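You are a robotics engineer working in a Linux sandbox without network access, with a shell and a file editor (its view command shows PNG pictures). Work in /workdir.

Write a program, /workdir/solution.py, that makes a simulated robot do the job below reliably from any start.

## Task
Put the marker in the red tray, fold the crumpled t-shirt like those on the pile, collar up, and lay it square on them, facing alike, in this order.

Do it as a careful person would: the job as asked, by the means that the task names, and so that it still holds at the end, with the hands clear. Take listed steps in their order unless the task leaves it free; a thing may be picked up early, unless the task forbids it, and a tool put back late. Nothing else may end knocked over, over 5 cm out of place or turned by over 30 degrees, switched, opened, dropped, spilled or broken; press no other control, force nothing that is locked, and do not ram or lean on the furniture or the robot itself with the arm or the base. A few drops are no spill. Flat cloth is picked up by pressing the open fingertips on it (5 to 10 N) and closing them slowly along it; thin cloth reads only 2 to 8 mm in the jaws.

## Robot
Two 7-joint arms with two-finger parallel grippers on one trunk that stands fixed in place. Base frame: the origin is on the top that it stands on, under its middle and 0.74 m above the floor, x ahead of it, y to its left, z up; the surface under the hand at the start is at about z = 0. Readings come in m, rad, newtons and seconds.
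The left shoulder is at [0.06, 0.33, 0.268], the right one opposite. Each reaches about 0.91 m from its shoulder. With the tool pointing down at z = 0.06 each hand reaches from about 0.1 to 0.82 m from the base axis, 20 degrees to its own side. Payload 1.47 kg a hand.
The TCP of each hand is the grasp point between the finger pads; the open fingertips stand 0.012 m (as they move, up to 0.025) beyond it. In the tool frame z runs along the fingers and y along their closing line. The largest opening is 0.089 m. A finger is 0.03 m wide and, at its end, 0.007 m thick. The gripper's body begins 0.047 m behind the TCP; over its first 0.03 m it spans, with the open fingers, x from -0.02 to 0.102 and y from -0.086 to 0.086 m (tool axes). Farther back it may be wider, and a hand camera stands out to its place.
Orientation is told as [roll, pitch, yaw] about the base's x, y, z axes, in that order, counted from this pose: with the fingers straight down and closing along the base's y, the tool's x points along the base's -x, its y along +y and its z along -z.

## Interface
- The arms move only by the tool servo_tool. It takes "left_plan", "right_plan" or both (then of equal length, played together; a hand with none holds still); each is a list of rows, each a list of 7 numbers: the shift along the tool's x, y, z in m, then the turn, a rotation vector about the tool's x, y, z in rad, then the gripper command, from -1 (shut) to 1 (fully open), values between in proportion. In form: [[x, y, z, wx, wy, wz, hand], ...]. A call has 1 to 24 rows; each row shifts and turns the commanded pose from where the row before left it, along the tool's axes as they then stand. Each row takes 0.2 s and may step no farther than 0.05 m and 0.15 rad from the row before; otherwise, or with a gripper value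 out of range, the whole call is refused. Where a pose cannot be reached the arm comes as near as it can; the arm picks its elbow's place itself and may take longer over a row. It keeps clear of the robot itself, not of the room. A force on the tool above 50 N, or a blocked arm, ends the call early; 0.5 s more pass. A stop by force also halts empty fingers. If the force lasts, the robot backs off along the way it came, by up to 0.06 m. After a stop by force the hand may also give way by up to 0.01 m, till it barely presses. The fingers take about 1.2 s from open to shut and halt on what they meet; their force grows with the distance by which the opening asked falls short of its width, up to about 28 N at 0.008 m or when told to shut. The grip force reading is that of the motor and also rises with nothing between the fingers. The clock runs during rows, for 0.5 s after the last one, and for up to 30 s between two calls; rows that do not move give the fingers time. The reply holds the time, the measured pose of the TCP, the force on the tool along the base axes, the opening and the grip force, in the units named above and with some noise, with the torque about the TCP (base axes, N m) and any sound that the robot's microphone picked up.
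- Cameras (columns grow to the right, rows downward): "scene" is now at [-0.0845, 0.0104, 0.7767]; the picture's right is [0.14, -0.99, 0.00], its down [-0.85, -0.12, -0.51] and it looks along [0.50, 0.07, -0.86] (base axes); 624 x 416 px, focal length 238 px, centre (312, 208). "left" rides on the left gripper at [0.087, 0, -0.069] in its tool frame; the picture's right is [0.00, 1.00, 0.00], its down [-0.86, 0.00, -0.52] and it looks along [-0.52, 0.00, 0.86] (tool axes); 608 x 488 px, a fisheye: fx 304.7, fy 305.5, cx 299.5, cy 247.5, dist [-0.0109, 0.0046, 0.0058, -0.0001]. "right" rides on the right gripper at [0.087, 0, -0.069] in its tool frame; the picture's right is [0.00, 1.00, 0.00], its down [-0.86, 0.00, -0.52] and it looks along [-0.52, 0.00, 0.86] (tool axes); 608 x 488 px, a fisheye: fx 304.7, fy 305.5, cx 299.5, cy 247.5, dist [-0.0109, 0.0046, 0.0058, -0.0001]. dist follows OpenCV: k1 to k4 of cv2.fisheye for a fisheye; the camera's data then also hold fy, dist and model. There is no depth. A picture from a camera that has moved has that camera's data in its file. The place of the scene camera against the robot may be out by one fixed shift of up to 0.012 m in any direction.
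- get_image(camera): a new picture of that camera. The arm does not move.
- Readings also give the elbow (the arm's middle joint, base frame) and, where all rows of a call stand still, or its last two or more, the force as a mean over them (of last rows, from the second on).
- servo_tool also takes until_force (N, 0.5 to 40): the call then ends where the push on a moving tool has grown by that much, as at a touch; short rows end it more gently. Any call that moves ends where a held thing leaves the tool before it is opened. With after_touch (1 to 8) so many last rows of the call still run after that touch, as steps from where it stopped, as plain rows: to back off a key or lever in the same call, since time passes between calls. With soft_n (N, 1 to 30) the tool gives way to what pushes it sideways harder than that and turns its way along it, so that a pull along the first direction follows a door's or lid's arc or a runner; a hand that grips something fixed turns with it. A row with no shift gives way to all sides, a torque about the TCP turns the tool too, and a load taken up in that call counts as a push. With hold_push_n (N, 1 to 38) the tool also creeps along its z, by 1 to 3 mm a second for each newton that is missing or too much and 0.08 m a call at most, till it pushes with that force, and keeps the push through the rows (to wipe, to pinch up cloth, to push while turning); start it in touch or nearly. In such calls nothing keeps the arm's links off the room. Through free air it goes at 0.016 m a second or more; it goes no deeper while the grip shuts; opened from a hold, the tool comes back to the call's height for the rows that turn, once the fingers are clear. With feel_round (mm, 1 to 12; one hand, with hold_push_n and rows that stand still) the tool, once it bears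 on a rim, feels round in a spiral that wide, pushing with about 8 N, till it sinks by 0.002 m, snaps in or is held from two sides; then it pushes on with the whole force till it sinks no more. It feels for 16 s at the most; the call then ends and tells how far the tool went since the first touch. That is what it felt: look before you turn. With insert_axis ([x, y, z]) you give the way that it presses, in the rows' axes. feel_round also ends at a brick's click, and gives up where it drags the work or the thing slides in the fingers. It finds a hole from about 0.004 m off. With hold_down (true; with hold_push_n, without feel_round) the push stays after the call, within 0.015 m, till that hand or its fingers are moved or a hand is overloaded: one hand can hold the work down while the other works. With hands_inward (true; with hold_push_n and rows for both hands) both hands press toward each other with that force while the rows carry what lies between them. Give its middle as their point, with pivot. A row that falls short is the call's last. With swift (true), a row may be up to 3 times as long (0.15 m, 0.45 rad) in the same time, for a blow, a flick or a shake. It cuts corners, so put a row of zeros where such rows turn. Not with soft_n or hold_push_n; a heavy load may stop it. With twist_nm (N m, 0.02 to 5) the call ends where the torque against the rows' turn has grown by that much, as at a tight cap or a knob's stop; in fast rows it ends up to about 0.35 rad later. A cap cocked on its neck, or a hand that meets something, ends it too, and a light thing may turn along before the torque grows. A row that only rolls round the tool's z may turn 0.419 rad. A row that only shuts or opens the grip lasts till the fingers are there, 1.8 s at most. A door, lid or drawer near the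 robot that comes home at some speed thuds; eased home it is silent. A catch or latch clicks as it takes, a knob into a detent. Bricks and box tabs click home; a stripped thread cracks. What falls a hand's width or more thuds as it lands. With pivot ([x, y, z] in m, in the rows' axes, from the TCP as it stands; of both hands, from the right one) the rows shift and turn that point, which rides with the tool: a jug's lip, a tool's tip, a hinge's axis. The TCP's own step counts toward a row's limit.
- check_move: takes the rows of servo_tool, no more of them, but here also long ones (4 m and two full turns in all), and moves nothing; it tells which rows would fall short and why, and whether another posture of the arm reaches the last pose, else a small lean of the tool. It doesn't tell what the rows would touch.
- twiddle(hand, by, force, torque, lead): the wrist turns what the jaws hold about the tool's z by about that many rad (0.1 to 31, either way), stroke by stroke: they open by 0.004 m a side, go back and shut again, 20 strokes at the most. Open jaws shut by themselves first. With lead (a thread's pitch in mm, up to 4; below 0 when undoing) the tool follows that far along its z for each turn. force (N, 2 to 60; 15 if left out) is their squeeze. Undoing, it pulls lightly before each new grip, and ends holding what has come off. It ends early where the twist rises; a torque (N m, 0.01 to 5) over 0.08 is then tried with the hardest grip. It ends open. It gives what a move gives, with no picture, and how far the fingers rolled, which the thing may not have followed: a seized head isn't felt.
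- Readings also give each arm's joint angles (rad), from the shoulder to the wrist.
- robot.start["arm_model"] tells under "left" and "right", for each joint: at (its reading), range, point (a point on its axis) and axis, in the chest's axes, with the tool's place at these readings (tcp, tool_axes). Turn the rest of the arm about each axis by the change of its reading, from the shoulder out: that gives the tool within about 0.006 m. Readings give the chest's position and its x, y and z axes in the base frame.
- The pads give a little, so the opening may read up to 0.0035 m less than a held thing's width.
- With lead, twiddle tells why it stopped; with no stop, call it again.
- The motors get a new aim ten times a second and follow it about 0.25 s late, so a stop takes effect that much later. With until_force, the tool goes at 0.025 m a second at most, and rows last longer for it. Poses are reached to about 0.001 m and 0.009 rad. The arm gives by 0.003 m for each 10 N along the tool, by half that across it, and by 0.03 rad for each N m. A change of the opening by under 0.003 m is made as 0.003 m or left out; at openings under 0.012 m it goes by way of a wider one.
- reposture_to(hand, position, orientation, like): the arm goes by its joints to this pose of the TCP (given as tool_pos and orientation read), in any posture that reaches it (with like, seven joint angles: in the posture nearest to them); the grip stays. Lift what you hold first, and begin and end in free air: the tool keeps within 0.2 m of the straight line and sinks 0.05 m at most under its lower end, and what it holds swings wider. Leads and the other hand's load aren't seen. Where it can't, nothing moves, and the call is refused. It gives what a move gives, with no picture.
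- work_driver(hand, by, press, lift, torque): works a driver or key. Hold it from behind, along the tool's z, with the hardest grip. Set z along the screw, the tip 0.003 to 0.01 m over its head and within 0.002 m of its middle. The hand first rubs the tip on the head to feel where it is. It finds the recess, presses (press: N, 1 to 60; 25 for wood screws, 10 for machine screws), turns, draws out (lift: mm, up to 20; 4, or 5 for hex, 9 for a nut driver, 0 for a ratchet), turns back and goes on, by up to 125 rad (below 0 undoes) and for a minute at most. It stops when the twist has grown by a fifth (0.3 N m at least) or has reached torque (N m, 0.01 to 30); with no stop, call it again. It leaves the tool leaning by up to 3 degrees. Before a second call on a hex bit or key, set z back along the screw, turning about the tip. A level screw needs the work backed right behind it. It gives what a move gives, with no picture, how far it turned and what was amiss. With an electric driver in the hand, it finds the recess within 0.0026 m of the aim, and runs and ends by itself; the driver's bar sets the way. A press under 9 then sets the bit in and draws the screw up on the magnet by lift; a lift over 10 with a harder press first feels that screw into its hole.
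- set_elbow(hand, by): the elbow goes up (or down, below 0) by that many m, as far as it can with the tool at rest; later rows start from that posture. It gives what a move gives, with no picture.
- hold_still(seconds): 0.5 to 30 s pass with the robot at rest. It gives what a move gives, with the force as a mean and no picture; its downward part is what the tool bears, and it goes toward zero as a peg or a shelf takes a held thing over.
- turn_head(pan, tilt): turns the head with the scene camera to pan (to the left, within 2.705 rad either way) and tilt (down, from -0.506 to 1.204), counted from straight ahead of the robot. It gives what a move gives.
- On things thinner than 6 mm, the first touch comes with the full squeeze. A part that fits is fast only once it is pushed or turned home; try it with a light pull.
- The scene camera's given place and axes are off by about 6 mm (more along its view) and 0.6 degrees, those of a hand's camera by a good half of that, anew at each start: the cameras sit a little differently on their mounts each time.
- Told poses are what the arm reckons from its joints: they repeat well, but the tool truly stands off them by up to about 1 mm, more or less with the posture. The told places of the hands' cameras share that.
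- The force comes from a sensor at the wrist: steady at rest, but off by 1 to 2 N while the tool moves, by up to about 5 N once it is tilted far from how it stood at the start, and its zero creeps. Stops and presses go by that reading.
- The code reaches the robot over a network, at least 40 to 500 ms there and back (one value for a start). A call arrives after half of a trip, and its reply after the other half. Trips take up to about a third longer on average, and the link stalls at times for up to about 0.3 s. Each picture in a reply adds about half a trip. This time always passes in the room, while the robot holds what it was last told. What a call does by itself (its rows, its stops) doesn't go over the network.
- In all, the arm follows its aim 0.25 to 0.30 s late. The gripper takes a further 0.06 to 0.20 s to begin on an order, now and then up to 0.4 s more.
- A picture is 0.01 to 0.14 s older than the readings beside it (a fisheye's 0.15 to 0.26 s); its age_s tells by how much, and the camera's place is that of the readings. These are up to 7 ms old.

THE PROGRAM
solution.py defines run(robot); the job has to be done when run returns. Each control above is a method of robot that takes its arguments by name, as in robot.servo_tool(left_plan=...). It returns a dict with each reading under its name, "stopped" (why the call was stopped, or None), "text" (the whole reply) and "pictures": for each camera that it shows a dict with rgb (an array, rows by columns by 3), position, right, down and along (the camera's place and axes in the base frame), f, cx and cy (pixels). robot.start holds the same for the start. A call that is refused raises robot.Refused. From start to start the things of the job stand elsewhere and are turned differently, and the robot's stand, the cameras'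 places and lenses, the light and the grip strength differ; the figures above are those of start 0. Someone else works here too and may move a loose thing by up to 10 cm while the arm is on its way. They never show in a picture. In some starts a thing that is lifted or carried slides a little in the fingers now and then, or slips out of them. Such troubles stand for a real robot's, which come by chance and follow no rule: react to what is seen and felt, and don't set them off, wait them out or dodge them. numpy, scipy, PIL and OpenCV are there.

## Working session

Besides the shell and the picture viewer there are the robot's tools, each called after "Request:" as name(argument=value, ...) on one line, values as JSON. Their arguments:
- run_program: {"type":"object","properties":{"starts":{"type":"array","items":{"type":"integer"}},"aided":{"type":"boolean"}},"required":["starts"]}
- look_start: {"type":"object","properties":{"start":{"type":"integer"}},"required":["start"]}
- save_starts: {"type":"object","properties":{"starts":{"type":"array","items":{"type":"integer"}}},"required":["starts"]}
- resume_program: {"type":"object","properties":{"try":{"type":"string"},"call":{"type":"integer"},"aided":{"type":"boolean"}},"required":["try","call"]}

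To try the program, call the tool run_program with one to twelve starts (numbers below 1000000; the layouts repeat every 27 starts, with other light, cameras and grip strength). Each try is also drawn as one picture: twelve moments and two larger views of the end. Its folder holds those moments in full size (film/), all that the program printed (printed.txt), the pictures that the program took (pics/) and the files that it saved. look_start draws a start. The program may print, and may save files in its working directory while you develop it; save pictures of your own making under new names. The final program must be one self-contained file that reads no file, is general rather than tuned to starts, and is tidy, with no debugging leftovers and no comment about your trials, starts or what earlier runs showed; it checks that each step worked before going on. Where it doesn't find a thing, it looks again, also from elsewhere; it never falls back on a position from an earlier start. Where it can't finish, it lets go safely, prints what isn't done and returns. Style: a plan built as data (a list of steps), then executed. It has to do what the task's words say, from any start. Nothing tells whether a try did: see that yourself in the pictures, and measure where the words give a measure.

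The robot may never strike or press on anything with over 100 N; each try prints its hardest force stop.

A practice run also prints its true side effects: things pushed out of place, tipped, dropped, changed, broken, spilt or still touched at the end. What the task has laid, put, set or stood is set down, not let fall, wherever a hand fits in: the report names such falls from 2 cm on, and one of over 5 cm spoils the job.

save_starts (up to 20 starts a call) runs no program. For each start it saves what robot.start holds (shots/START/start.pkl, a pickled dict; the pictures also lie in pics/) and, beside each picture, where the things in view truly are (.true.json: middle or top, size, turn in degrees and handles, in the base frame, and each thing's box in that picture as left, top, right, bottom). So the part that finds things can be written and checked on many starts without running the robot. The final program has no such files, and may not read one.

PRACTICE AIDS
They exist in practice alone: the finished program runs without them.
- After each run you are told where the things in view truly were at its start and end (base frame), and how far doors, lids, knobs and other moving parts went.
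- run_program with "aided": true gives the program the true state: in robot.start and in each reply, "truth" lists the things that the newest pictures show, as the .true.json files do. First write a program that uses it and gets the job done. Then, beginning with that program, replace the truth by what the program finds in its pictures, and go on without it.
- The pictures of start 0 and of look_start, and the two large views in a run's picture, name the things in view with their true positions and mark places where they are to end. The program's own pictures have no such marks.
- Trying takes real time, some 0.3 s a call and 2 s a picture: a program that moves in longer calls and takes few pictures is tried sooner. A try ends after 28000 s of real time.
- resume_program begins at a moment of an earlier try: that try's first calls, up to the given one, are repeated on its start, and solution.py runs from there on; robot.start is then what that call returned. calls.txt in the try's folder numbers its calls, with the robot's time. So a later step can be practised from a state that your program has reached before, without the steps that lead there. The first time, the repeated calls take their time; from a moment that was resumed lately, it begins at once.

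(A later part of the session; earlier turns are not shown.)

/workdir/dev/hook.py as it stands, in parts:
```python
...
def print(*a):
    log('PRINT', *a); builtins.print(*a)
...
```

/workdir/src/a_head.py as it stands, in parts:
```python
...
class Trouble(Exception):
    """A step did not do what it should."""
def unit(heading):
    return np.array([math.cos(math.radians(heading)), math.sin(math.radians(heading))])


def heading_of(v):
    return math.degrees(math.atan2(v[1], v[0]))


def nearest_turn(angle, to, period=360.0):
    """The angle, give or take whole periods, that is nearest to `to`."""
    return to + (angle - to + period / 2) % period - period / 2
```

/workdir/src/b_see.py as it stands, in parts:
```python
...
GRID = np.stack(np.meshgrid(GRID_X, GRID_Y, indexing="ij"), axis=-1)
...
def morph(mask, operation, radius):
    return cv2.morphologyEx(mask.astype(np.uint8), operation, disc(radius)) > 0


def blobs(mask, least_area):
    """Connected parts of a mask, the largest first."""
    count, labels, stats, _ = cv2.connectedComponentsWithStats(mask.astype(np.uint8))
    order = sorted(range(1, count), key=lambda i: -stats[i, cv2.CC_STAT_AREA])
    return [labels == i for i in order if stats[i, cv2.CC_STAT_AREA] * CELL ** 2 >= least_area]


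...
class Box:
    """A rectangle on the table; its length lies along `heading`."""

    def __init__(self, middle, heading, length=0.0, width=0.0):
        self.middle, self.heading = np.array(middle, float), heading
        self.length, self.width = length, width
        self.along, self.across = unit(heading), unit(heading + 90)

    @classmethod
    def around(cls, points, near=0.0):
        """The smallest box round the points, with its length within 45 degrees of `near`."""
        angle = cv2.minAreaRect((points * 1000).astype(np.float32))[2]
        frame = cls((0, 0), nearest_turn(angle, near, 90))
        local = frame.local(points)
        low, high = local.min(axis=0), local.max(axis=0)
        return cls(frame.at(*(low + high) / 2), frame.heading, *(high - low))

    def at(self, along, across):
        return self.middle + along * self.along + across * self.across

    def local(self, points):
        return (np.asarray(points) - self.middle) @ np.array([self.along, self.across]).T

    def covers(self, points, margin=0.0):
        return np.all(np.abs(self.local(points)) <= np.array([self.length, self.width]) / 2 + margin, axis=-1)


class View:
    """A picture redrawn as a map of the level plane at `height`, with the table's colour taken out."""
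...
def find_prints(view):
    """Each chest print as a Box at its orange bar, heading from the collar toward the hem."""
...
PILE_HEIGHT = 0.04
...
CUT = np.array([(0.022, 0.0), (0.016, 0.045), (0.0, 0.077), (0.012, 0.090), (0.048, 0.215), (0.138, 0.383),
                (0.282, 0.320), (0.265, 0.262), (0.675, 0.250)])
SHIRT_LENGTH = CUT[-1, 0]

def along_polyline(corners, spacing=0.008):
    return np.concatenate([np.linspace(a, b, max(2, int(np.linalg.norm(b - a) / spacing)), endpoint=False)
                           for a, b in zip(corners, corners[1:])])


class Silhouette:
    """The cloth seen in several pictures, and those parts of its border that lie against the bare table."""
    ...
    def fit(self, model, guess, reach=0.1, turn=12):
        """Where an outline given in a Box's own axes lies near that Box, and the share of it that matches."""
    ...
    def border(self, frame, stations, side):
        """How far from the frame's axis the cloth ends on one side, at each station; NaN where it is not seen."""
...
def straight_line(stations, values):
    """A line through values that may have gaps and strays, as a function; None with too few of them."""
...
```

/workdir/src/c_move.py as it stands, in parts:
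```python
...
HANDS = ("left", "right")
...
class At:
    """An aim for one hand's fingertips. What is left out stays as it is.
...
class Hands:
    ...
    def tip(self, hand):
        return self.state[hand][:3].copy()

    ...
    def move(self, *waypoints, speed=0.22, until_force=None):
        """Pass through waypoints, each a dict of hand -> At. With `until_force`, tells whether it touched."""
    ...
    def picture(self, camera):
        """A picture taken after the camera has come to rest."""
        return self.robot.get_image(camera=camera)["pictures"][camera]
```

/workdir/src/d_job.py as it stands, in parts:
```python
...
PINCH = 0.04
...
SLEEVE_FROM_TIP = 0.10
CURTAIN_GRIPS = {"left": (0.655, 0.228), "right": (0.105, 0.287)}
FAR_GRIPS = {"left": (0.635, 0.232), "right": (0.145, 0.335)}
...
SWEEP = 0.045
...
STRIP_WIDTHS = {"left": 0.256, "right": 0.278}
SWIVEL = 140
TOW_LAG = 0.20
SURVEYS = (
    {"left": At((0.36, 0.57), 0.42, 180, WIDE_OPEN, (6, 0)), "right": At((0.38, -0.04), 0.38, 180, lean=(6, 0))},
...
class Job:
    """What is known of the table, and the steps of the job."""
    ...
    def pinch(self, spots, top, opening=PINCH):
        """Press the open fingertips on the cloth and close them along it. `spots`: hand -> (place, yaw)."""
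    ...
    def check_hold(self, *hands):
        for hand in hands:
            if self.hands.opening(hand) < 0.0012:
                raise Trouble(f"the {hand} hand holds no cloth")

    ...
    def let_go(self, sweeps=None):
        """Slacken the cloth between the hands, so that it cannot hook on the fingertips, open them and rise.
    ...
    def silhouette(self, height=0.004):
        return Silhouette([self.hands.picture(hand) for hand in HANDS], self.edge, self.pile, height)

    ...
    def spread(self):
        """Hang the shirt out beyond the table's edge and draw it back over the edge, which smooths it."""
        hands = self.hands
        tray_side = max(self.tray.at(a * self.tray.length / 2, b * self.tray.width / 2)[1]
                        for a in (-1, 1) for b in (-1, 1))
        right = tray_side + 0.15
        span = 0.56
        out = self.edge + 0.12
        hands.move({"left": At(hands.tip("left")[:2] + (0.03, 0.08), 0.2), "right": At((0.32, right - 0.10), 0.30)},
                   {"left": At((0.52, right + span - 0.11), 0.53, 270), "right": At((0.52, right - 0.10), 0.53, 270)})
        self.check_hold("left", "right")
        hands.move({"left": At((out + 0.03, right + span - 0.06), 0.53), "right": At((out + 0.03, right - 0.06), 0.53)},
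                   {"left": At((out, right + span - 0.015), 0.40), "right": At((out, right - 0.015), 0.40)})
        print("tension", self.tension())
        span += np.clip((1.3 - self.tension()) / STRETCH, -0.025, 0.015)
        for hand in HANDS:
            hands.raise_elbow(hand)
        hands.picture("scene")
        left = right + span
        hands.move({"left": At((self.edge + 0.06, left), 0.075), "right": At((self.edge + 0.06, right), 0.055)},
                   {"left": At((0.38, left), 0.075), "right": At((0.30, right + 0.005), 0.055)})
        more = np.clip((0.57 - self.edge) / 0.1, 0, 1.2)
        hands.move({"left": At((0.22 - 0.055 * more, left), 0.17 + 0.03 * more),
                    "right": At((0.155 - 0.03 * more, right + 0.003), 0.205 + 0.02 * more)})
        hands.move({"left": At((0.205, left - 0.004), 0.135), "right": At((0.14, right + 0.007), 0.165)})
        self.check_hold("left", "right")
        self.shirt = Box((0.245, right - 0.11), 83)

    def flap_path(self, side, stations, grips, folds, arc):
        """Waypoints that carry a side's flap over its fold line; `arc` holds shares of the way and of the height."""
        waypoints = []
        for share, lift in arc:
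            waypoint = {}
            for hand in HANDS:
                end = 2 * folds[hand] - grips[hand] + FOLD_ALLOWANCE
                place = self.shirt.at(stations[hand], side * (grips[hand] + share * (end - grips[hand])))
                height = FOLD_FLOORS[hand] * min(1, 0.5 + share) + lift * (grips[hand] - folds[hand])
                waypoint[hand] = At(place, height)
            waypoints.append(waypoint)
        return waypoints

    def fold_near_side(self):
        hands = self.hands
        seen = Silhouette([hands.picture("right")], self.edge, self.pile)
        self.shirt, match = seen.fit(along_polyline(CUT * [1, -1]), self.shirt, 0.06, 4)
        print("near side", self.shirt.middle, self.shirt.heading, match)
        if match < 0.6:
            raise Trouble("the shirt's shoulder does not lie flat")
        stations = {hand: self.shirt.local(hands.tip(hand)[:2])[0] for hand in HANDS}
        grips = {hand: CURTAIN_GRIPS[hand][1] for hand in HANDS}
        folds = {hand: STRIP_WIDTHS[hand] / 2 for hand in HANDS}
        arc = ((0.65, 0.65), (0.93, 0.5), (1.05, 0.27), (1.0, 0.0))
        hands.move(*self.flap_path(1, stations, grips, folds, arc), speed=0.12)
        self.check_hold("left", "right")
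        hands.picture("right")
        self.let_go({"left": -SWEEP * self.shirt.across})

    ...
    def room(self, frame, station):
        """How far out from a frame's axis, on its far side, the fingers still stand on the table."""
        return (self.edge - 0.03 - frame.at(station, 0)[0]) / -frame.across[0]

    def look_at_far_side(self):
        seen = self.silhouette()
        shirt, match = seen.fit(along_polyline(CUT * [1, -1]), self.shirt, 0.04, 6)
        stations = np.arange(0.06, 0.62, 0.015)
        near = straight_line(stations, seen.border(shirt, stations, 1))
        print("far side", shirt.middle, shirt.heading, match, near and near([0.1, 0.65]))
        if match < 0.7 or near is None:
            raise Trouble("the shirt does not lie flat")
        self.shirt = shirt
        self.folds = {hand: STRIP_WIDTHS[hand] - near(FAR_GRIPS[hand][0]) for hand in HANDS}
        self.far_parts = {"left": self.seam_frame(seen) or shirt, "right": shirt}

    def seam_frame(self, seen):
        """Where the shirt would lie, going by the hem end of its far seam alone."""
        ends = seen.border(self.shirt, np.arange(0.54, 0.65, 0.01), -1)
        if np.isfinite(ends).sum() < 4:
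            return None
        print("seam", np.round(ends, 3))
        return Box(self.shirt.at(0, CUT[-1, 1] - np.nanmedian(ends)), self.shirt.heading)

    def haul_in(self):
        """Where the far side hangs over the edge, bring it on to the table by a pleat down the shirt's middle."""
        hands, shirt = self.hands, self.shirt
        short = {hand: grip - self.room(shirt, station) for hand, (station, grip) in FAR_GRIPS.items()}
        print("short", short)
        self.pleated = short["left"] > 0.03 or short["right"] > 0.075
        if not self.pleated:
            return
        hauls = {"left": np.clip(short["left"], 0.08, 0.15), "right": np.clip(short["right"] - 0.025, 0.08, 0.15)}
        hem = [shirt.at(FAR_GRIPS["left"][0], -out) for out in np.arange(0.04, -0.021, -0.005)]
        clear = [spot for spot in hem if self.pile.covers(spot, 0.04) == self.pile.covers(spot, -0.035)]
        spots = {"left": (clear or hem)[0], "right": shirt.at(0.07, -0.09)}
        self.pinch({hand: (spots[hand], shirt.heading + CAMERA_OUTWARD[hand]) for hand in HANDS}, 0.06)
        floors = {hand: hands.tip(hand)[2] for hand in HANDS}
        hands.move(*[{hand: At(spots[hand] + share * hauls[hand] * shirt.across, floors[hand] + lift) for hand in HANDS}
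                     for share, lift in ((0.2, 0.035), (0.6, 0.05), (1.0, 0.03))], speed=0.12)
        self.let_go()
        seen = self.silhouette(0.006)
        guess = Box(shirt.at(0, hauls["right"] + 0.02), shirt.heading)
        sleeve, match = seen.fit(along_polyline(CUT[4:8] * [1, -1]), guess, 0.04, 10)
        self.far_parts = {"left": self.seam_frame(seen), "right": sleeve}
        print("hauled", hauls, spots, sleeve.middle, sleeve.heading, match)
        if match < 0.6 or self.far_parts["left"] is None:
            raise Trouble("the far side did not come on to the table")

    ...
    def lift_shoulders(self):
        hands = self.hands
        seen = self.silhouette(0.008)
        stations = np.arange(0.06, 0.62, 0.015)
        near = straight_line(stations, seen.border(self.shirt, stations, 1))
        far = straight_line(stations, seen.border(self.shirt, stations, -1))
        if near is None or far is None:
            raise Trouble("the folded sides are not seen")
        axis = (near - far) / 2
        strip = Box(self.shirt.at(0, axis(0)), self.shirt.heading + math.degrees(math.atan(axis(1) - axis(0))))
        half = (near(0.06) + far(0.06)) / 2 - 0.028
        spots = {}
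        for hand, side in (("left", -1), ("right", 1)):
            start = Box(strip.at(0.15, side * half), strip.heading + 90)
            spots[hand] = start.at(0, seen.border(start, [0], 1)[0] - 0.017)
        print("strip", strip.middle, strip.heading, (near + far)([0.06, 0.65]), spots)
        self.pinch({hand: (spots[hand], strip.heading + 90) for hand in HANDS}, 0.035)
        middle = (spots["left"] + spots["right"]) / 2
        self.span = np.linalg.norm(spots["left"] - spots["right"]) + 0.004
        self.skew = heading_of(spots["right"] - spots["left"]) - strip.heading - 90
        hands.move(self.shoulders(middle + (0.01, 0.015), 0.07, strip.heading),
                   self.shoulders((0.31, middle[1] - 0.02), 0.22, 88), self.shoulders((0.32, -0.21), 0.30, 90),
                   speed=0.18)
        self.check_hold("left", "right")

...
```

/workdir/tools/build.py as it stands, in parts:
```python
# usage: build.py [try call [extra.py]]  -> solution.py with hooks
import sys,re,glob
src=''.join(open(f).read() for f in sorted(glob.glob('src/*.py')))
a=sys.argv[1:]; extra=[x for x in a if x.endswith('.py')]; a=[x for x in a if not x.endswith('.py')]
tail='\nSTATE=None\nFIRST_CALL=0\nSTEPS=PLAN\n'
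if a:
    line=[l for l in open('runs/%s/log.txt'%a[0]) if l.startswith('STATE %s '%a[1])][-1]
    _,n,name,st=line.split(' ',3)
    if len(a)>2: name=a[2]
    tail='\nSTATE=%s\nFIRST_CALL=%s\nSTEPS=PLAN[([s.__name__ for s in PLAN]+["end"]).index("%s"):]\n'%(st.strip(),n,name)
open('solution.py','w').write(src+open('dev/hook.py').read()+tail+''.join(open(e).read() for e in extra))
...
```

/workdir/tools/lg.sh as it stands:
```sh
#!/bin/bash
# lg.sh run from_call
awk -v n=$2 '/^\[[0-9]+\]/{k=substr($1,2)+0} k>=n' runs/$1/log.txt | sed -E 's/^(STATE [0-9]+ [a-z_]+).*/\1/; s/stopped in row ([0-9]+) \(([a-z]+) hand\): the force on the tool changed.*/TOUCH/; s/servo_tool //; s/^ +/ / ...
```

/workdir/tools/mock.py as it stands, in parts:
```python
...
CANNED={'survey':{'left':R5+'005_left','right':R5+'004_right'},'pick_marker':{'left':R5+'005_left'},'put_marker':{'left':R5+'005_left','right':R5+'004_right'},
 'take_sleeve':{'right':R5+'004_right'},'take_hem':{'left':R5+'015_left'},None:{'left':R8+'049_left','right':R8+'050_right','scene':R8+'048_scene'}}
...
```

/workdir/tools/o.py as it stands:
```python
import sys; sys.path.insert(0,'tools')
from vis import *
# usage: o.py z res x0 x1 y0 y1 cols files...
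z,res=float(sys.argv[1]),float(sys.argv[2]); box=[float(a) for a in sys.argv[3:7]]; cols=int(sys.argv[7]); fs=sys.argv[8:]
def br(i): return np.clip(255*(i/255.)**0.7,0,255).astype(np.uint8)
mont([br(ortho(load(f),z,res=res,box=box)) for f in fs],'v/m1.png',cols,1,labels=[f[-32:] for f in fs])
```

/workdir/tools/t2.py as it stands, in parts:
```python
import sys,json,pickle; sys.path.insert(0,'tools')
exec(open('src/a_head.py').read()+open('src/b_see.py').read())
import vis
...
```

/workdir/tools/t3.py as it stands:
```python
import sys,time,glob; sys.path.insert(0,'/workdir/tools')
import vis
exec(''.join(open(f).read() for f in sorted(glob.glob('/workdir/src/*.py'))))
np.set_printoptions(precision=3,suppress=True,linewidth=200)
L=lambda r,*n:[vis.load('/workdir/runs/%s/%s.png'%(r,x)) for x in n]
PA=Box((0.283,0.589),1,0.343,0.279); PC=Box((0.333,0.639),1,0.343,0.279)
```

```bash
cd /workdir && cp src/d_job.py dev/d_job_v2.txt && python3 - <<'E'
import re
p='src/b_see.py'; s=open(p).read()
s=s.replace("(0.282, 0.320), (0.265, 0.262), (0.675, 0.250)])\nSHIRT_LENGTH = CUT[-1, 0]",
 "(0.282, 0.320), (0.265, 0.252), (0.675, 0.242)])\nSHIRT_LENGTH, HALF_HEM = CUT[-1]\nFAR_HALF = CUT * [1, -1]\nNECKLINE = np.vstack([CUT[3:0:-1], FAR_HALF[:5]])")
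open(p,'w').write(s)
p='src/d_job.py'; s=open(p).read()
s=s.replace('"right": (0.105, 0.287)}','"right": (0.105, 0.260)}')
a=s.index("        more = np.clip("); b=s.index("    def flap_path")
s=s[:a]+'''        hands.move({"left": At((0.165, left), 0.20), "right": At((0.125, right + 0.003), 0.225)})
        hands.move({"left": At((0.205, left - 0.004), 0.135), "right": At((0.14, right + 0.007), 0.165)})
        self.check_hold("left", "right")
        self.shirt = Box.between((0.265, right - 0.105), (0.29, left))

'''+s[b:]
s=s.replace('''        self.shirt, match = seen.fit(along_polyline(CUT * [1, -1]), self.shirt, 0.06, 4)
''','''        collar, match = seen.fit(along_polyline(FAR_HALF[:6]), self.shirt, 0.06, 4)
        self.shirt = Box.between(collar.middle, self.shirt.at(SHIRT_LENGTH, 0))
''')
a=s.index("    def look_at_far_side"); b=s.index("    def haul_in")
s=s[:a]+'''    def look_at_far_side(self):
        seen = self.silhouette()
        collar, match = seen.fit(along_polyline(NECKLINE), self.shirt, 0.04, 6)
        shirt = Box.between(collar.middle, (self.seam_frame(seen) or self.shirt).at(SHIRT_LENGTH, 0))
        stations = np.arange(0.06, 0.62, 0.015)
        near = straight_line(stations, seen.border(shirt, stations, 1))
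        print("far side", shirt.middle, shirt.heading, match, near and near([0.1, 0.65]))
        if match < 0.7 or near is None:
            raise Trouble("the shirt does not lie flat")
        self.shirt = shirt
        self.folds = {hand: STRIP_WIDTHS[hand] - near(FAR_GRIPS[hand][0]) for hand in HANDS}
        self.far_parts = {hand: shirt for hand in HANDS}

    def seam_frame(self, seen):
        """Where the shirt would lie, going by the hem end of its far seam alone; None if that is not seen."""
        ends = seen.border(self.shirt, np.arange(0.54, 0.65, 0.01), -1)
        if np.isfinite(ends).sum() < 4:
            return None
        print("seam", np.round(ends, 3))
        return Box(self.shirt.at(0, HALF_HEM - np.nanmedian(ends)), self.shirt.heading)

'''+s[b:]
s=s.replace('''hauls = {"left": np.clip(short["left"], 0.08, 0.15)''','''hauls = {"left": np.clip(short["left"] + 0.04, 0.08, 0.15)''')
s=s.replace("CUT[4:8] * [1, -1]","FAR_HALF[4:8]")
s=s.replace('''        self.far_parts = {"left": self.seam_frame(seen), "right": sleeve}
''','''        at_edge = Box(shirt.at(0, HALF_HEM - 0.03 - self.room(shirt, SHIRT_LENGTH)), shirt.heading)
        self.far_parts = {"left": self.seam_frame(seen) or at_edge, "right": sleeve}
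''')
s=s.replace('''if match < 0.6 or self.far_parts["left"] is None:''','''if match < 0.6:''')
s=s.replace("seen.border(start, [0], 1)[0] - 0.017)","seen.border(start, [0], 1)[0] - 0.027)")
a=s.index("        middle = (spots[\"left\"] + spots[\"right\"]) / 2\n        self.span"); 
s=s[:a]+'''        middle = self.note_span(strip.heading)
        hands.move(self.shoulders(middle + (0.01, 0.015), 0.07, strip.heading),
                   self.shoulders((0.33, middle[1] - 0.02), 0.24, 92), self.shoulders((0.39, -0.22), 0.36, SWIVEL),
                   speed=0.18)
        self.check_hold("left", "right")

    def note_span(self, heading):
        """Keep in mind how the hands hold the shoulders; gives the place midway between them."""
        left, right = (self.hands.tip(hand)[:2] for hand in HANDS)
        self.span = np.linalg.norm(left - right) + 0.004
        self.skew = nearest_turn(heading_of(right - left) - heading - 90, 0)
        return (left + right) / 2

    def shoulders(self, place, z, heading):
        frame = Box(place, heading + self.skew)
        return {"left": At(frame.at(0, -self.span / 2), z, heading + 90),
                "right": At(frame.at(0, self.span / 2), z, heading + 90)}

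    def fold_in_half(self):
        hands = self.hands
        hands.picture("scene")
        seen = self.silhouette(0.008)
        held = (hands.tip("left")[:2] + hands.tip("right")[:2]) / 2
        lying = blobs(morph(seen.cloth & (np.linalg.norm(GRID - held, axis=-1) > 0.25), cv2.MORPH_OPEN, 0.02), 0.02)
        if not lying:
            raise Trouble("the lower half is not seen")
        rough = Box.between(held, GRID[lying[0]].mean(axis=0))
        guess = Box(rough.at(np.percentile(rough.local(GRID[lying[0]])[:, 0], 97), 0), rough.heading)
        hem, match = seen.fit(along_polyline(np.array([(-0.22, 0.135), (0, 0.13), (0, -0.13), (-0.22, -0.135)])),
                              guess, 0.05, 20)
        print("hem", hem.middle, hem.heading, match)
        hands.move(*[self.shoulders(hem.at(back, 0), z, hem.heading)
                     for back, z in ((-0.27, 0.29), (-0.12, 0.19), (-0.03, 0.09), (-0.01, 0.035))], speed=0.16)
        self.check_hold("left", "right")
        hands.picture("scene")
        self.let_go({hand: SWEEP * hem.along for hand in HANDS})
        self.hem = hem

    # ---- onto the pile

    def measure_packet(self):
        pictures = [self.hands.picture(hand) for hand in HANDS]
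        seen = Silhouette(pictures, self.edge, self.pile, 0.012)
        rough = Box(self.hem.at(-0.13, 0), self.hem.heading - 180)
        stations = np.arange(-0.10, 0.15, 0.01)
        left, right = (straight_line(stations, seen.border(rough, stations, side)) for side in (1, -1))
        if left is None or right is None:
            raise Trouble("the folded shirt's sides are not seen")
        axis = (left - right) / 2
        frame = Box.between(rough.at(0, axis(0)), rough.at(1, axis(1)))
        stations = np.arange(-0.11, 0.111, 0.01)
        fold, collar = (seen.border(Box(frame.middle, frame.heading - 90), stations, side) for side in (1, -1))
        print("ends", np.round(collar, 3), np.round(fold, 3), frame.local(self.hem.middle))
        collar = np.nanpercentile(collar, 90)
        fold = np.nanmedian(fold) if np.isfinite(fold).any() else self.pile.length - collar
        self.packet = Box(frame.at((fold - collar) / 2, 0), frame.heading, fold + collar, left(0) + right(0))
        print("packet", self.packet.middle, self.packet.heading, self.packet.length, self.packet.width)

    def lift_packet(self):
        """Take shoulders and hem together, so that the folded shirt hangs smooth and can be turned."""
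        hands, packet = self.hands, self.packet
        station = max(packet.local(self.hem.middle)[0] + 0.024, 0.05 - packet.length / 2)
        self.inset = station + packet.length / 2
        heading = packet.heading + 180
        self.pinch({hand: (packet.at(station, side * (packet.width / 2 - 0.03)), heading + 90)
                    for hand, side in (("left", 1), ("right", -1))}, 0.045)
        middle = self.note_span(heading)
        hands.move(self.shoulders(middle + 0.03 * packet.along, 0.11, heading),
                   self.shoulders(middle + 0.14 * packet.along + (0.04, 0), 0.28, heading + 10),
                   self.shoulders((0.45, 0.20), 0.37, heading + 35), speed=0.2)
        self.check_hold("left", "right")

    def lay_packet(self):
        hands, pile = self.hands, self.pile
        heading = pile.heading + 180
        goal = pile.at(self.inset + 0.01 - pile.length / 2, 0)
        x = max(goal[0], 0.225)
        hands.move(self.shoulders((x + 0.275, 0.435), 0.36, heading), speed=0.18)
        hands.picture("scene")
        hands.move(*[self.shoulders((x + out, y), z, heading) for out, y, z in
                     ((0.26, 0.44, 0.30), (0.12, 0.48, 0.185), (0.03, 0.50, 0.115), (-0.008, 0.505, 0.08), (0, 0.505, 0.062))],
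                   speed=0.14)
        self.check_hold("left", "right")
        hands.picture("scene")
        self.let_go({hand: -SWEEP * pile.along for hand in HANDS})

    def look_at_pile(self):
        self.hands.move({"left": At(self.pile.middle + (0.08, -0.03), 0.42, 180, lean=(4, 0))})
        for camera in ("left", "right", "scene"):
            self.hands.picture(camera)


PLAN = [
    Job.get_ready, Job.survey, Job.pick_marker, Job.put_marker, Job.check_marker, Job.take_heap, Job.shake_out, Job.take_hem,
    Job.spread, Job.fold_near_side, Job.look_at_far_side, Job.haul_in, Job.fold_far_side, Job.lift_shoulders, Job.fold_in_half,
    Job.measure_packet, Job.lift_packet, Job.lay_packet, Job.look_at_pile,
]
'''
s=s.replace("SWIVEL = 140","SWIVEL = 108").replace("TOW_LAG = 0.20\n","")
open(p,'w').write(s)
p='src/b_see.py'; s=open(p).read()
s=s.replace('''    @classmethod
    def around(''','''    @classmethod
    def between(cls, start, toward):
        """A frame at one place that heads toward another."""
        return cls(start, heading_of(np.subtract(toward, start)))

    @classmethod
    def around(''')
open(p,'w').write(s)
E
cat > tools/canned.py <<'E'
RA='/workdir/runs/017_start14/'; S=os.environ.get('S','14'); R16='/workdir/runs/018_start%s/'%S
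def both(a,b,R=RA): return {'left':R+'c%03d_left'%a,'right':R+'c%03d_right'%b}
n=51 if S=='4' else 52
CANNED.update({'survey':both(3,4,R16),'pick_marker':{'left':[R16+'c005_left',R16+'c007_left']},'put_marker':both(18,13,R16),'take_heap':both(21,20,R16),'take_hem':both(33,0,R16),
 'fold_near_side':both(0,46,R16),'look_at_far_side':both(n,n+1,R16),'haul_in':both(60,61,R16),'lift_shoulders':both(61,62,'/workdir/runs/018_start14/'),'fold_in_half':both(69,70),'measure_packet':both(74,75)})
E
cat > /tmp/x.py <<'E'

def fold_in_half(self):
    hem=self.hem=Box((0.30,0.22),104)
    self.hands.move(*[self.shoulders(hem.at(back, 0), z, hem.heading)
                     for back, z in ((-0.27, 0.29), (-0.12, 0.19), (-0.03, 0.09), (-0.01, 0.035))], speed=0.16)
    self.let_go({hand: SWEEP * hem.along for hand in HANDS})
    self.packet=Box(hem.at(-0.135,0),-76,0.35,0.28)
STEPS=[fold_in_half if s.__name__=='fold_in_half' else s for s in STEPS if s.__name__!='measure_packet']
E
python3 tools/build.py /tmp/x.py && python3 tools/mock.py; S=4 python3 tools/mock.py | head -20
```

```text
MOCK take_heap {'right elbow': -0.095} (np.float64(0.195), 4, 0)
heap [ 0.3127 -0.044 ] 32.72757855140159 [0.3494 0.4061] 94.51170641109947
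MOCK take_heap {'left elbow': -0.09} (np.float64(0.338), 4, 5)
MOCK shake_out {'right elbow': -0.094} (np.float64(0.301), 2, 3)
MOCK shake_out {'right elbow': -0.096, 'left elbow': -0.085} (np.float64(0.253), 2, 3)
MOCK shake_out {'right elbow': -0.091} (np.float64(0.253), 2, 3)
MOCK shake_out {'left elbow': -0.118, 'right elbow': -0.091} (np.float64(0.192), 4, 5)
hem corner [0.4798 0.0803] -34.956618756931185 [0.4891 0.073 ] 9.543381243068817 1.0
MOCK take_hem {'right elbow': -0.091} (np.float64(0.129), 2, 5)
MOCK take_hem {'right elbow': -0.091} (np.float64(0.124), 2, 5)
MOCK take_hem {'right elbow': -0.091} (np.float64(0.125), 2, 5)
MOCK spread {'right elbow': -0.095} (np.float64(0.142), 2, 5)
tension 0.0
near side [ 0.2826 -0.157 ] 89.38484668454993 1.0
ease 0.0
ease 0.0
far side [ 0.278  -0.1586] 88.99675105232195 1.0 [0.1214 0.081 ]
short {'left': np.float64(-0.021945398853361525), 'right': np.float64(0.07247382546988423)}
ease 0.0
ease 0.0
strip [ 0.3135 -0.1592] 87.24659121699779 [0.2873 0.2513] {'left': array([ 0.4316, -0.1108]), 'right': array([ 0.2002, -0.1077])}
MOCK lift_shoulders {} (np.float64(0.049), 4, 5)
ease 0.0
ease 0.0
MOCK fold_in_half {} (np.float64(0.04), 2, 3)
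MOCK lay_packet {} (np.float64(0.038), 0, 3)
ease 0.0
ease 0.0
MOCK lay_packet {} (np.float64(0.045), 0, 3)
MOCK lay_packet {} (np.float64(0.004), 0, 3)
time 144.20000000000002
MOCK take_heap {'right elbow': -0.095, 'left elbow': -0.087} (np.float64(0.145), 4, 0)
heap [ 0.2172 -0.0404] 31.130102354155994 [0.2534 0.3875] 100.3173865018842
MOCK take_heap {'left elbow': -0.091} (np.float64(0.293), 0, 3)
MOCK shake_out {'right elbow': -0.116} (np.float64(0.246), 1, 3)
MOCK shake_out {'right elbow': -0.12} (np.float64(0.234), 1, 3)
MOCK shake_out {'right elbow': -0.119} (np.float64(0.234), 1, 3)
MOCK shake_out {'left elbow': -0.12, 'right elbow': -0.119} (np.float64(0.192), 4, 5)
hem corner [0.3879 0.097 ] -34.38533121555455 [0.3956 0.082 ] 4.36292968022861 1.0
MOCK take_hem {'right elbow': -0.119} (np.float64(0.141), 2, 5)
MOCK take_hem {'right elbow': -0.119} (np.float64(0.139), 2, 5)
MOCK take_hem {'right elbow': -0.119} (np.float64(0.14), 2, 5)
MOCK spread {'right elbow': -0.121} (np.float64(0.135), 2, 5)
tension 0.0
near side [ 0.2675 -0.0873] 88.09007696481892 1.0
ease 0.0
ease 0.0
far side [ 0.2675 -0.0863] 88.0877298551562 1.0 [0.131  0.1147]
short {'left': np.float64(0.07369325164219317), 'right': np.float64(0.16033322560977023)}
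ease 0.0
ease 0.0
```

```bash
cd /workdir && python3 - <<'E'
p='src/d_job.py'; s=open(p).read()
s=s.replace("x = max(goal[0], 0.225)","x = max(goal[0], 0.24)")
s=s.replace('''        print("packet", self.packet.middle, self.packet.heading, self.packet.length, self.packet.width)
''','''        print("packet", self.packet.middle, self.packet.heading, self.packet.length, self.packet.width)
        marks = [mark for mark in find_prints(View(pictures[1], PACKET_HEIGHT)) if self.packet.covers(mark.middle)]
        if not marks:
            raise Trouble("the print does not show on top of the folded shirt")
        self.from_print = marks[0].local(self.packet.middle)
        print("print", marks[0].middle, marks[0].heading, marks[0].width, self.from_print, self.pile_print.local(self.pile.middle))
''')
a=s.index("    def look_at_pile"); b=s.index("PLAN = [")
s=s[:a]+'''    def look_at_pile(self):
        self.hands.move({"left": At(self.pile.middle + (0.08, -0.04), 0.42, 180, lean=(4, 0))})
        self.hands.picture("scene")
        marks = find_prints(View(self.hands.picture("left"), PILE_HEIGHT + PACKET_HEIGHT))
        if not marks:
            raise Trouble("the folded shirt's print is not seen")
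        mark = max(marks, key=lambda mark: mark.width)
        self.packet = Box(mark.at(*self.from_print), mark.heading, self.packet.length, self.packet.width)
        print("on pile", self.packet.middle, self.packet.heading, mark.width, "pile", self.pile.middle, self.pile.heading)

    def nudge(self):
        """Draw the folded shirt to its place by the point of its edge that also turns it as needed."""
        hands, packet, pile = self.hands, self.packet, self.pile
        hold = towing_point(packet, pile)
        start, end = packet.at(*hold), pile.at(*hold)
        outward = heading_of(end - start)
        side = nearest_turn(outward, packet.heading, 90)
        yaw = nearest_turn(2 * outward - side if False else outward + (side - nearest_turn(side, outward, 90)), 0)
        normal = packet.heading + 90 * round((nearest_turn(outward, packet.heading) - packet.heading) / 90)
        yaw = nearest_turn(normal + 90, 215, 180)
        print("nudge", hold, start, end, yaw)
        self.pinch({"left": (start, yaw)}, PILE_HEIGHT + 0.035)
        end = end - min(0.015, np.linalg.norm(end - start)) * unit(outward)
        hands.move({"left": At(z=PILE_HEIGHT + 0.03)},
                   {"left": At(end, PILE_HEIGHT + 0.025, yaw + pile.heading - packet.heading)}, speed=0.08)
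        hands.picture("right")
        hands.move({"left": At(grip=PINCH + 0.01)})
        hands.move({"left": At(end + SWEEP * unit(normal), PILE_HEIGHT + 0.03)}, {"left": At(z=0.16)})


def towing_point(packet, goal):
    """The point just inside a sheet's edge, in its own axes, by which a straight pull brings it to its goal.

    A sheet that is pulled turns in proportion to how far the line of the pull passes its middle."""
    shift = packet.local(goal.middle)
    way = Box((0, 0), heading_of(shift))
    turn = math.radians(nearest_turn(goal.heading - packet.heading, 0))
    aside = np.clip(-turn * GYRATION ** 2 / max(np.linalg.norm(shift), 1e-3), -0.12, 0.12)
    line = way.at(np.arange(0, 0.25, 0.002)[:, None], aside)
    inside = Box((0, 0), 0, packet.length - 0.03, packet.width).covers(line, -0.028)
    return line[inside][-1] if inside.any() else line[0]


'''+s[b:]
s=s.replace('''        side = nearest_turn(outward, packet.heading, 90)
        yaw = nearest_turn(2 * outward - side if False else outward + (side - nearest_turn(side, outward, 90)), 0)
        normal = packet.heading + 90 * round((nearest_turn(outward, packet.heading) - packet.heading) / 90)
''','''        normal = nearest_turn(packet.heading, outward, 90)
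''')
s=s.replace("Job.look_at_pile,\n]","Job.look_at_pile, Job.nudge, Job.look_at_pile,\n]")
s=s.replace("SWIVEL = 108\n","SWIVEL = 108\nPACKET_HEIGHT = 0.018\nGYRATION = 0.125\n")
open(p,'w').write(s)
E
cat > /tmp/f.py <<'E'
exec(open('/workdir/tools/t3.py').read())
P=Box((0,0),0,0.35,0.28)
for g in (Box((0,0.1),0),Box((0,0.1),5),Box((-0.05,0.1),-5),Box((-0.05,0),0),Box((0.0,0.01),5)): print(towing_point(P,g))
class J: pass
import types
for m in find_prints(View(L('017_start14','c075_right')[0],0.018))+find_prints(View(L('017_start14','c088_left')[0],0.058)): print(m.middle,m.heading,m.width)
E
python3 /tmp/f.py
```

```text
[0.    0.112]
[0.014 0.112]
[-0.069  0.111]
[-0.13 -0.  ]
[0.12  0.112]
[0.336 0.607] 1.839336327841238 0.17022262616294614
[0.428 0.117] -46.547748509301755 0.171588215448259
[0.32  0.566] -5.550540291235052 0.09344669010079755
```

```bash
cd /workdir && cat >> /tmp/x.py <<'E'
def look_at_pile(self):
    self.hands.move({"left": At(self.pile.middle + (0.08, -0.04), 0.42, 180, lean=(4, 0))})
    self.packet=Box(self.pile.middle+(0.05,-0.09),-6,0.35,0.28)
STEPS=[look_at_pile if s.__name__=='look_at_pile' else s for s in STEPS]
E
python3 tools/build.py /tmp/x.py && python3 tools/mock.py | tail -12; python3 tools/build.py
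```

```text
ease 0.0
ease 0.0
strip [ 0.3135 -0.1592] 87.24659121699779 [0.2873 0.2513] {'left': array([ 0.4316, -0.1108]), 'right': array([ 0.2002, -0.1077])}
MOCK lift_shoulders {} (np.float64(0.049), 4, 5)
ease 0.0
ease 0.0
MOCK fold_in_half {} (np.float64(0.04), 2, 3)
ease 0.0
ease 0.0
MOCK lay_packet {} (np.float64(0.018), 0, 3)
nudge [-0.057   0.1115] [0.2913 0.616 ] [0.2283 0.7001] 174.0
time 157.6
```

Request:
run_program(starts=[14,4], aided=true)

```text
start 14: the program ran to its end; ended at 107 s after 57 calls; force stops 0; side effects: shirt is still touched; picture: runs/019_start14/film.png
truly, at the start (base frame, m): marker middle [0.521, 0.473, 0.01], turned 78.0 degrees; red tray top [0.343, -0.26, 0.004], turned 91.0 degrees; blue work t-shirt middle [0.352, 0.154, 0.02], its own corners (two of the hem, then the upper outer ends) [[0.428, -0.099, 0.01], [0.367, 0.095, 0.001], [0.333, 0.195, 0.02], [0.362, -0.111, 0.006]], the middle of its top edge [0.324, 0.108, 0.002], 25% lying open; red tray middle [0.343, -0.26, 0.013], turned 91.0 degrees; folded blue t-shirt middle [0.277, 0.589, 0.029], turned 91.0 degrees; folded blue t-shirt middle [0.271, 0.583, 0.01], turned 89.0 degrees
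truly, at the end (base frame, m): marker middle [0.34, -0.265, 0.014], turned -179.0 degrees; red tray top [0.343, -0.26, 0.004], turned 91.0 degrees; blue work t-shirt middle [0.29, 0.162, 0.01], its own corners (two of the hem, then the upper outer ends) [[0.249, 0.515, 0.048], [0.494, 0.502, 0.002], [0.545, -0.028, 0.0], [0.155, -0.034, 0.005]], the middle of its top edge [0.213, -0.127, 0.002], 69% lying open; folded blue t-shirt middle [0.274, 0.59, 0.029], turned 91.0 degrees; folded blue t-shirt middle [0.269, 0.584, 0.01], turned 89.0 degrees; red tray middle [0.343, -0.26, 0.013], turned 91.0 degrees
heap [ 0.311  -0.0402] 31.806792694435295 [0.3492 0.3881] 99.23084538319154
hem corner [0.4853 0.0873] -32.17350994818414 [0.4959 0.0802] 12.326490073602784 1.0
tension 0.85
near side [ 0.2106 -0.1523] 83.21594335864751 1.0
ease 0.41302893462509166
ease -0.0096240266839383
seam [0.217 0.217 0.216 0.217 0.216 0.217 0.216 0.214 0.213 0.212 0.209]
far side [ 0.197  -0.1495] 84.25613259531319 1.0 [0.1308 0.1002]
short {'left': np.float64(-0.051772172459666616), 'right': np.float64(0.0019403998586291493)}
 "solution.py", line 831, in fold_far_side
    self.pinch({hand: (part.at(stations[hand], -grips[hand]), part.heading + CAMERA_OUTWARD[hand])
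    ~~~~~~~~~~^^^^^^^^^^^^^^^^^^^^^^^^^^^^^^^^^^^^^^^^^^^^^^^^^^^^^^^^^^^^^^^^^^^^^^^^^^^^^^^^^^^^
                for hand, part in parts.items()}, 0.045)
                ^^^^^^^^^^^^^^^^^^^^^^^^^^^^^^^^^^^^^^^^
  File "solution.py", line 571, in pinch
    self.check_hold(*spots)
    ~~~~~~~~~~~~~~~^^^^^^^^
  File "solution.py", line 576, in check_hold
    raise Trouble(f"the {hand} hand holds no cloth")
<run_path>.Trouble: the left hand holds no cloth

start 4: the program ran to its end; ended at 197 s after 83 calls; force stops 1, the hardest at 58 N; side effects: shirt is still touched; picture: runs/019_start4/film.png
truly, at the start (base frame, m): marker middle [0.407, 0.454, 0.01], turned 76.0 degrees; red tray top [0.245, -0.21, 0.004], turned 81.0 degrees; blue work t-shirt middle [0.252, 0.154, 0.02], its own corners (two of the hem, then the upper outer ends) [[0.328, -0.099, 0.01], [0.267, 0.095, 0.001], [0.233, 0.195, 0.02], [0.262, -0.111, 0.006]], the middle of its top edge [0.224, 0.108, 0.002], 25% lying open; folded blue t-shirt middle [0.177, 0.589, 0.029], turned 91.0 degrees; red tray middle [0.245, -0.21, 0.013], turned 81.0 degrees; folded blue t-shirt middle [0.171, 0.583, 0.01], turned 89.0 degrees
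truly, at the end (base frame, m): marker middle [0.249, -0.215, 0.014], turned 171.0 degrees; blue work t-shirt middle [0.317, -0.232, 0.117], its own corners (two of the hem, then the upper outer ends) [[0.281, 0.048, 0.011], [0.411, 0.031, 0.007], [0.398, -0.254, 0.137], [0.255, -0.373, 0.219]], the middle of its top edge [0.334, -0.391, 0.307], 29% lying open; red tray middle [0.245, -0.21, 0.013], turned 81.0 degrees
heap [ 0.213  -0.0422] 31.806792694435323 [0.2532 0.3875] 99.96837374635916
hem corner [0.3872 0.089 ] -35.48758834224703 [0.3958 0.0786] 6.548680376857514 1.0
tension 0.7
near side [ 0.2578 -0.0855] 87.2268888585193 1.0
ease 0.013716507560589402
ease 0.013716507560589402
far side [ 0.2581 -0.086 ] 87.25712136316456 1.0 [0.1425 0.101 ]
short {'left': np.float64(0.07336380968452208), 'right': np.float64(0.15288846474298046)}
ease 0.345173950005781
ease 0.345173950005781
seam [0.152 0.151 0.153 0.154 0.156 0.157 0.159 0.158 0.16  0.159 0.159]
hauled {'left': np.float64(0.11336380968452209), 'right': np.float64(0.12788846474298046)} {'left': array([0.3234, 0.5466]), 'right': array([ 0.3513, -0.0204])} [ 0.0936 -0.058 ] 79.6068198840801 1.0
ease 0.4093651930013281
ease 0.4287749858991136
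strip [ 0.2757 -0.0868] 83.31154243270883 [0.2677 0.2508] {'left': array([ 0.3862, -0.0535]), 'right': array([ 0.1761, -0.0268])}
hem [-0.0223 -0.5197] -159.27197737866106 0.37209302325581395

    ~~~~~~~~~~^^^^^^^^^^^^^^^^^^^^^^^^^^^^^^^^^^^^^^^^^^^^^^^^^^
                 for back, z in ((-0.27, 0.29), (-0.12, 0.19), (-0.03, 0.09), (-0.01, 0.035))], speed=0.16)
                 ^^^^^^^^^^^^^^^^^^^^^^^^^^^^^^^^^^^^^^^^^^^^^^^^^^^^^^^^^^^^^^^^^^^^^^^^^^^^^^^^^^^^^^^^^^
  File "solution.py", line 489, in move
    raise Trouble(f"a move was stopped: {stopped}")
<run_path>.Trouble: a move was stopped: stopped in row 19 (right hand): the force on the tool passed its limit at 58 N (the readings are from after the stop) (hand on the other arm); the commanded pose is now the measured one
```

```bash
cd /workdir; R=runs/019_start4; ls $R/c0[5-9]*.png | tr '\n' ' '; A=runs/019_start14;  python3 tools/o.py 0.005 0.0018 -0.05 0.6 -0.4 0.8 2 $A/c052_left.png $A/c053_right.png $(ls $R/c0[5-9]*_left.png $R/c0[5-9]*_right.png | sort | tail -6)
```

```text
runs/019_start4/c051_left.png runs/019_start4/c052_right.png runs/019_start4/c060_left.png runs/019_start4/c061_right.png runs/019_start4/c067_scene.png runs/019_start4/c073_left.png runs/019_start4/c074_right.png runs/019_start4/c080_scene.png runs/019_start4/c081_left.png runs/019_start4/c082_right.png 
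```

View /workdir/v/m1.png

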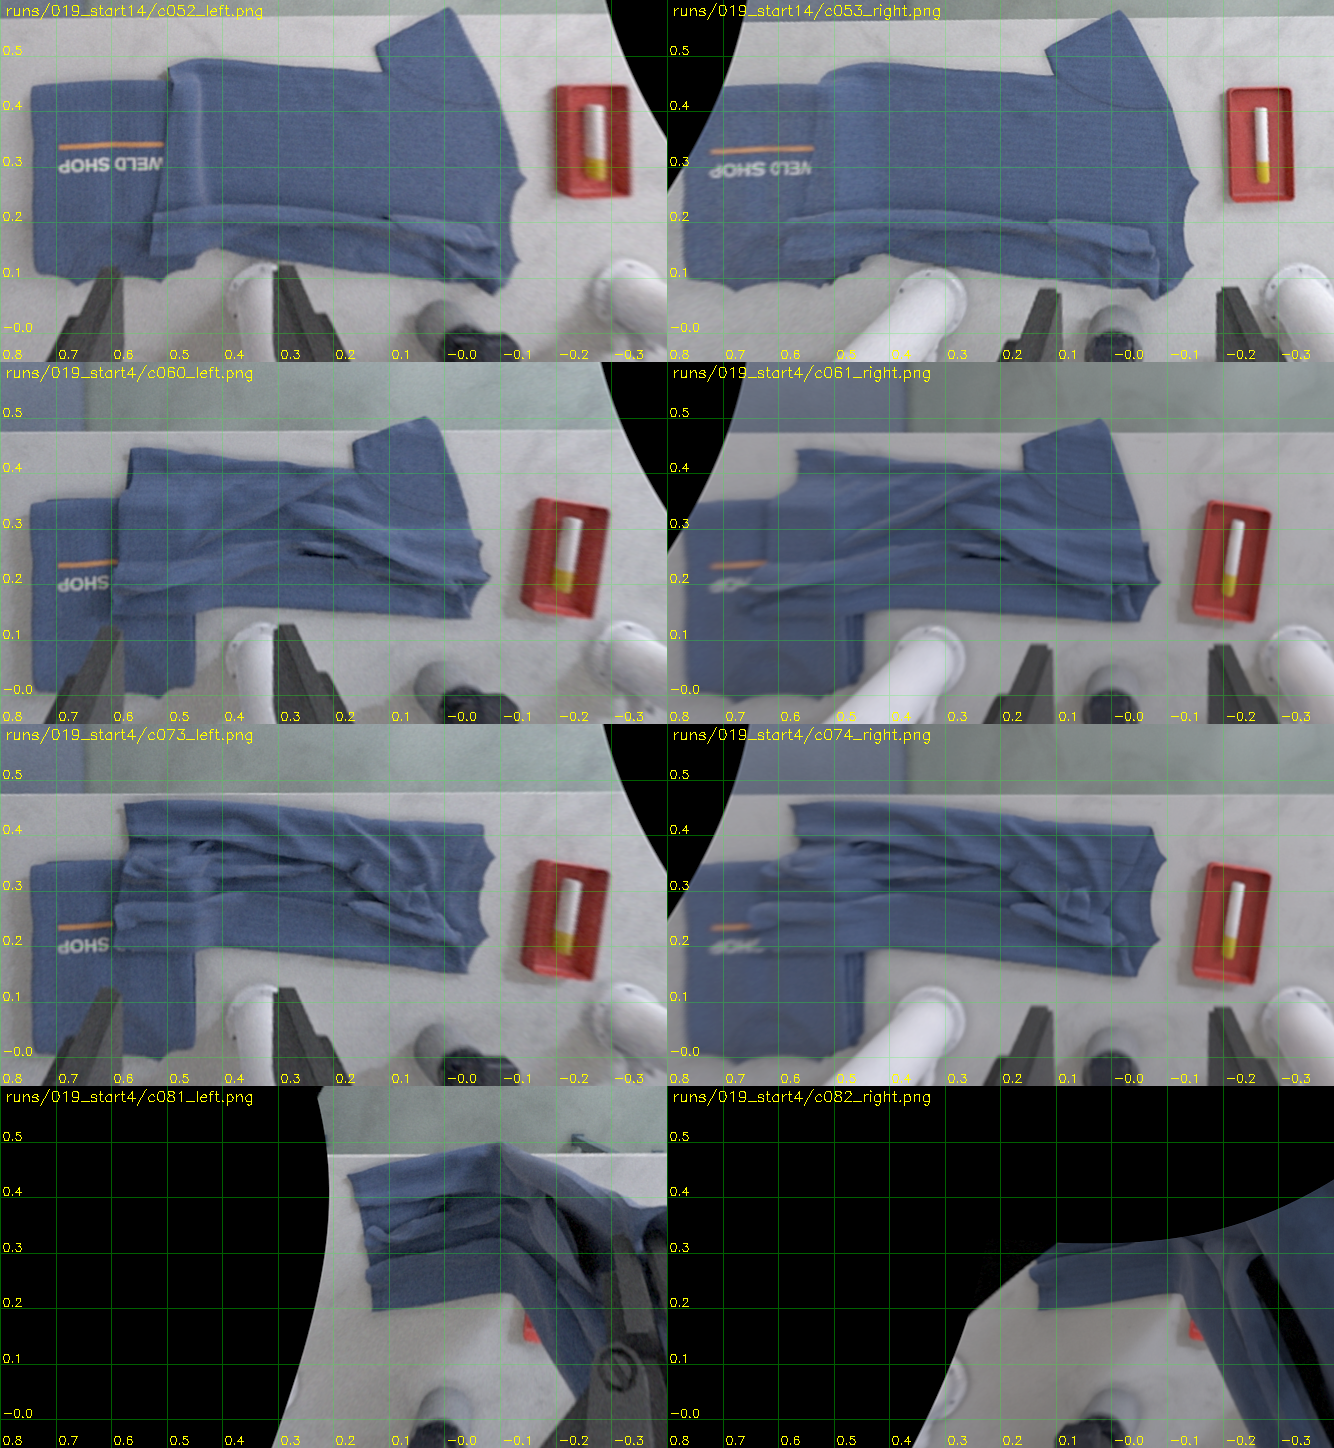

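```bash
cd /workdir && R=runs/019_start4; python3 - <<'E'
import cv2,numpy as np
R='runs/019_start4/'
g=lambda f:(255*(cv2.imread(R+f)/255.)**0.6).astype('uint8')
a=cv2.resize(g('c067_scene.png')[130:310,40:440],None,fx=3.6,fy=3.6,interpolation=cv2.INTER_CUBIC)
b=cv2.resize(g('c073_left.png')[140:340,180:580],None,fx=3.6,fy=3.6,interpolation=cv2.INTER_CUBIC)
cv2.imwrite('v/a.png',np.vstack([a,b]))
E
grep -E "TRUTH" $R/log.txt | tail -9 | cut -c1-200 | uniq; tools/lg.sh 019_start4 62 | grep -v TRUTH | head -32
```

```text
      TRUTH {'top_z': 0.07, 'own_corners': [[0.239, 0.587, 0.05], [0.49, 0.563, -0.047], [0.487, 0.036, -0.143], [0.174, 0.028, 0.005]], 'neck': [0.256, -0.067, 0.002]}
      TRUTH {'top_z': 0.086, 'own_corners': [[0.238, 0.583, 0.049], [0.404, 0.558, 0.009], [0.479, 0.007, 0.002], [0.189, 0.026, 0.005]], 'neck': [0.274, -0.066, 0.002]}
      TRUTH {'top_z': 0.07, 'own_corners': [[0.287, 0.576, 0.048], [0.507, 0.555, 0.032], [0.603, 0.025, 0.029], [0.206, 0.028, 0.005]], 'neck': [0.286, -0.07, 0.002]}
      TRUTH {'top_z': 0.069, 'own_corners': [[0.287, 0.576, 0.048], [0.407, 0.557, 0.007], [0.284, 0.041, 0.025], [0.206, 0.028, 0.005]], 'neck': [0.283, -0.071, 0.002]}
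      TRUTH {'top_z': 0.383, 'own_corners': [[0.269, 0.13, 0.011], [0.399, 0.146, 0.007], [0.467, -0.168, 0.181], [0.312, -0.249, 0.281]], 'neck': [0.409, -0.264, 0.362]}
      TRUTH {'top_z': 0.384, 'own_corners': [[0.269, 0.13, 0.011], [0.399, 0.146, 0.007], [0.465, -0.165, 0.182], [0.312, -0.249, 0.28]], 'neck': [0.409, -0.263, 0.362]}
      TRUTH {'top_z': 0.384, 'own_corners': [[0.269, 0.13, 0.011], [0.399, 0.146, 0.007], [0.467, -0.165, 0.181], [0.312, -0.249, 0.28]], 'neck': [0.409, -0.263, 0.362]}
[62] rows=15 t=141.2 real=1410 
 l [0.4362,0.5407,0.0705] [0.0,-0.0,-93.0] F [-0.2,0.1,-0.1] w 0.041 E 0.1501
 r [0.4457,0.0244,0.0695] [-0.0,0.0,80.0] F [0.1,0.1,0.3] w 0.041 E 0.1982
[63] rows=3 t=144.2 real=1424 TOUCH
 l [0.4363,0.5412,0.0273] [0.0,0.0,-93.0] F [-0.9,-0.4,2.7] w 0.0392 E 0.1839
[64] rows=3 t=147.1 real=1453 TOUCH
 r [0.4466,0.0249,0.027] [-0.0,0.0,80.0] F [0.1,0.3,1.4] w 0.0396 E 0.216
[65] rows=2 t=153.2 real=1524 
 l [0.4367,0.5423,0.0278] [0.0,0.0,-93.0] F [-1.0,-0.7,4.2] w 0.0025 E 0.1839
 r [0.4453,0.0249,0.0274] [-1.0,-0.0,80.0] F [-0.2,0.9,3.7] w 0.0036 E 0.215
[66] rows=9 t=156.7 real=1556 
 l [0.5198,0.5381,0.0639] [0.0,0.0,-93.0] F [-0.5,-0.5,-0.2] w 0.0025 E 0.212
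 r [0.5958,0.0426,0.0643] [-0.0,0.0,80.0] F [-0.6,0.5,-0.4] w 0.0036 E 0.277
[67] pic c067_scene 0.086
[68] rows=16 t=161.3 real=1599 
 l [0.4207,0.5421,0.0765] [-0.0,0.0,-93.0] F [-0.2,-0.5,-0.2] w 0.0025 E 0.135
 r [0.2659,0.0585,0.0503] [0.0,0.0,80.0] F [0.3,0.2,0.1] w 0.0036 E 0.136
PRINT ease 0.4093651930013281
[69] rows=1 t=162.4 real=1609 
 l [0.4196,0.5409,0.0767] [-0.0,0.0,-93.0] F [-0.2,-0.3,0.1] w 0.0025 E 0.134
 r [0.2668,0.0602,0.0504] [0.0,0.0,80.0] F [-0.2,0.6,0.0] w 0.0036 E 0.137
PRINT ease 0.4287749858991136
[70] rows=1 t=163.4 real=1619 
 l [0.4193,0.5383,0.0766] [-0.0,0.0,-93.0] F [-0.1,-0.3,0.0] w 0.0025 E 0.1322
 r [0.2672,0.0627,0.0504] [0.0,0.0,80.0] F [0.0,0.4,-0.2] w 0.0036 E 0.1381
[71] rows=1 t=165.2 real=1633 
 l [0.4193,0.5386,0.0766] [-0.0,0.0,-93.0] F [0.1,-0.2,0.1] w 0.0504 E 0.1322
 r [0.2672,0.0625,0.0503] [0.0,0.0,80.0] F [-0.1,0.2,-0.1] w 0.05 E 0.1381
[72] rows=20 t=170.1 real=1649 
 l [0.3987,0.4405,0.4446] [-0.0,2.0,180.0] F [0.0,-0.3,-0.2] w 0.0504 E -0.005
 r [0.3781,-0.0294,0.4442] [0.0,3.0,-180.0] F [0.1,0.3,0.0] w 0.05 E 0.0742
STATE 72 lift_shoulders
```

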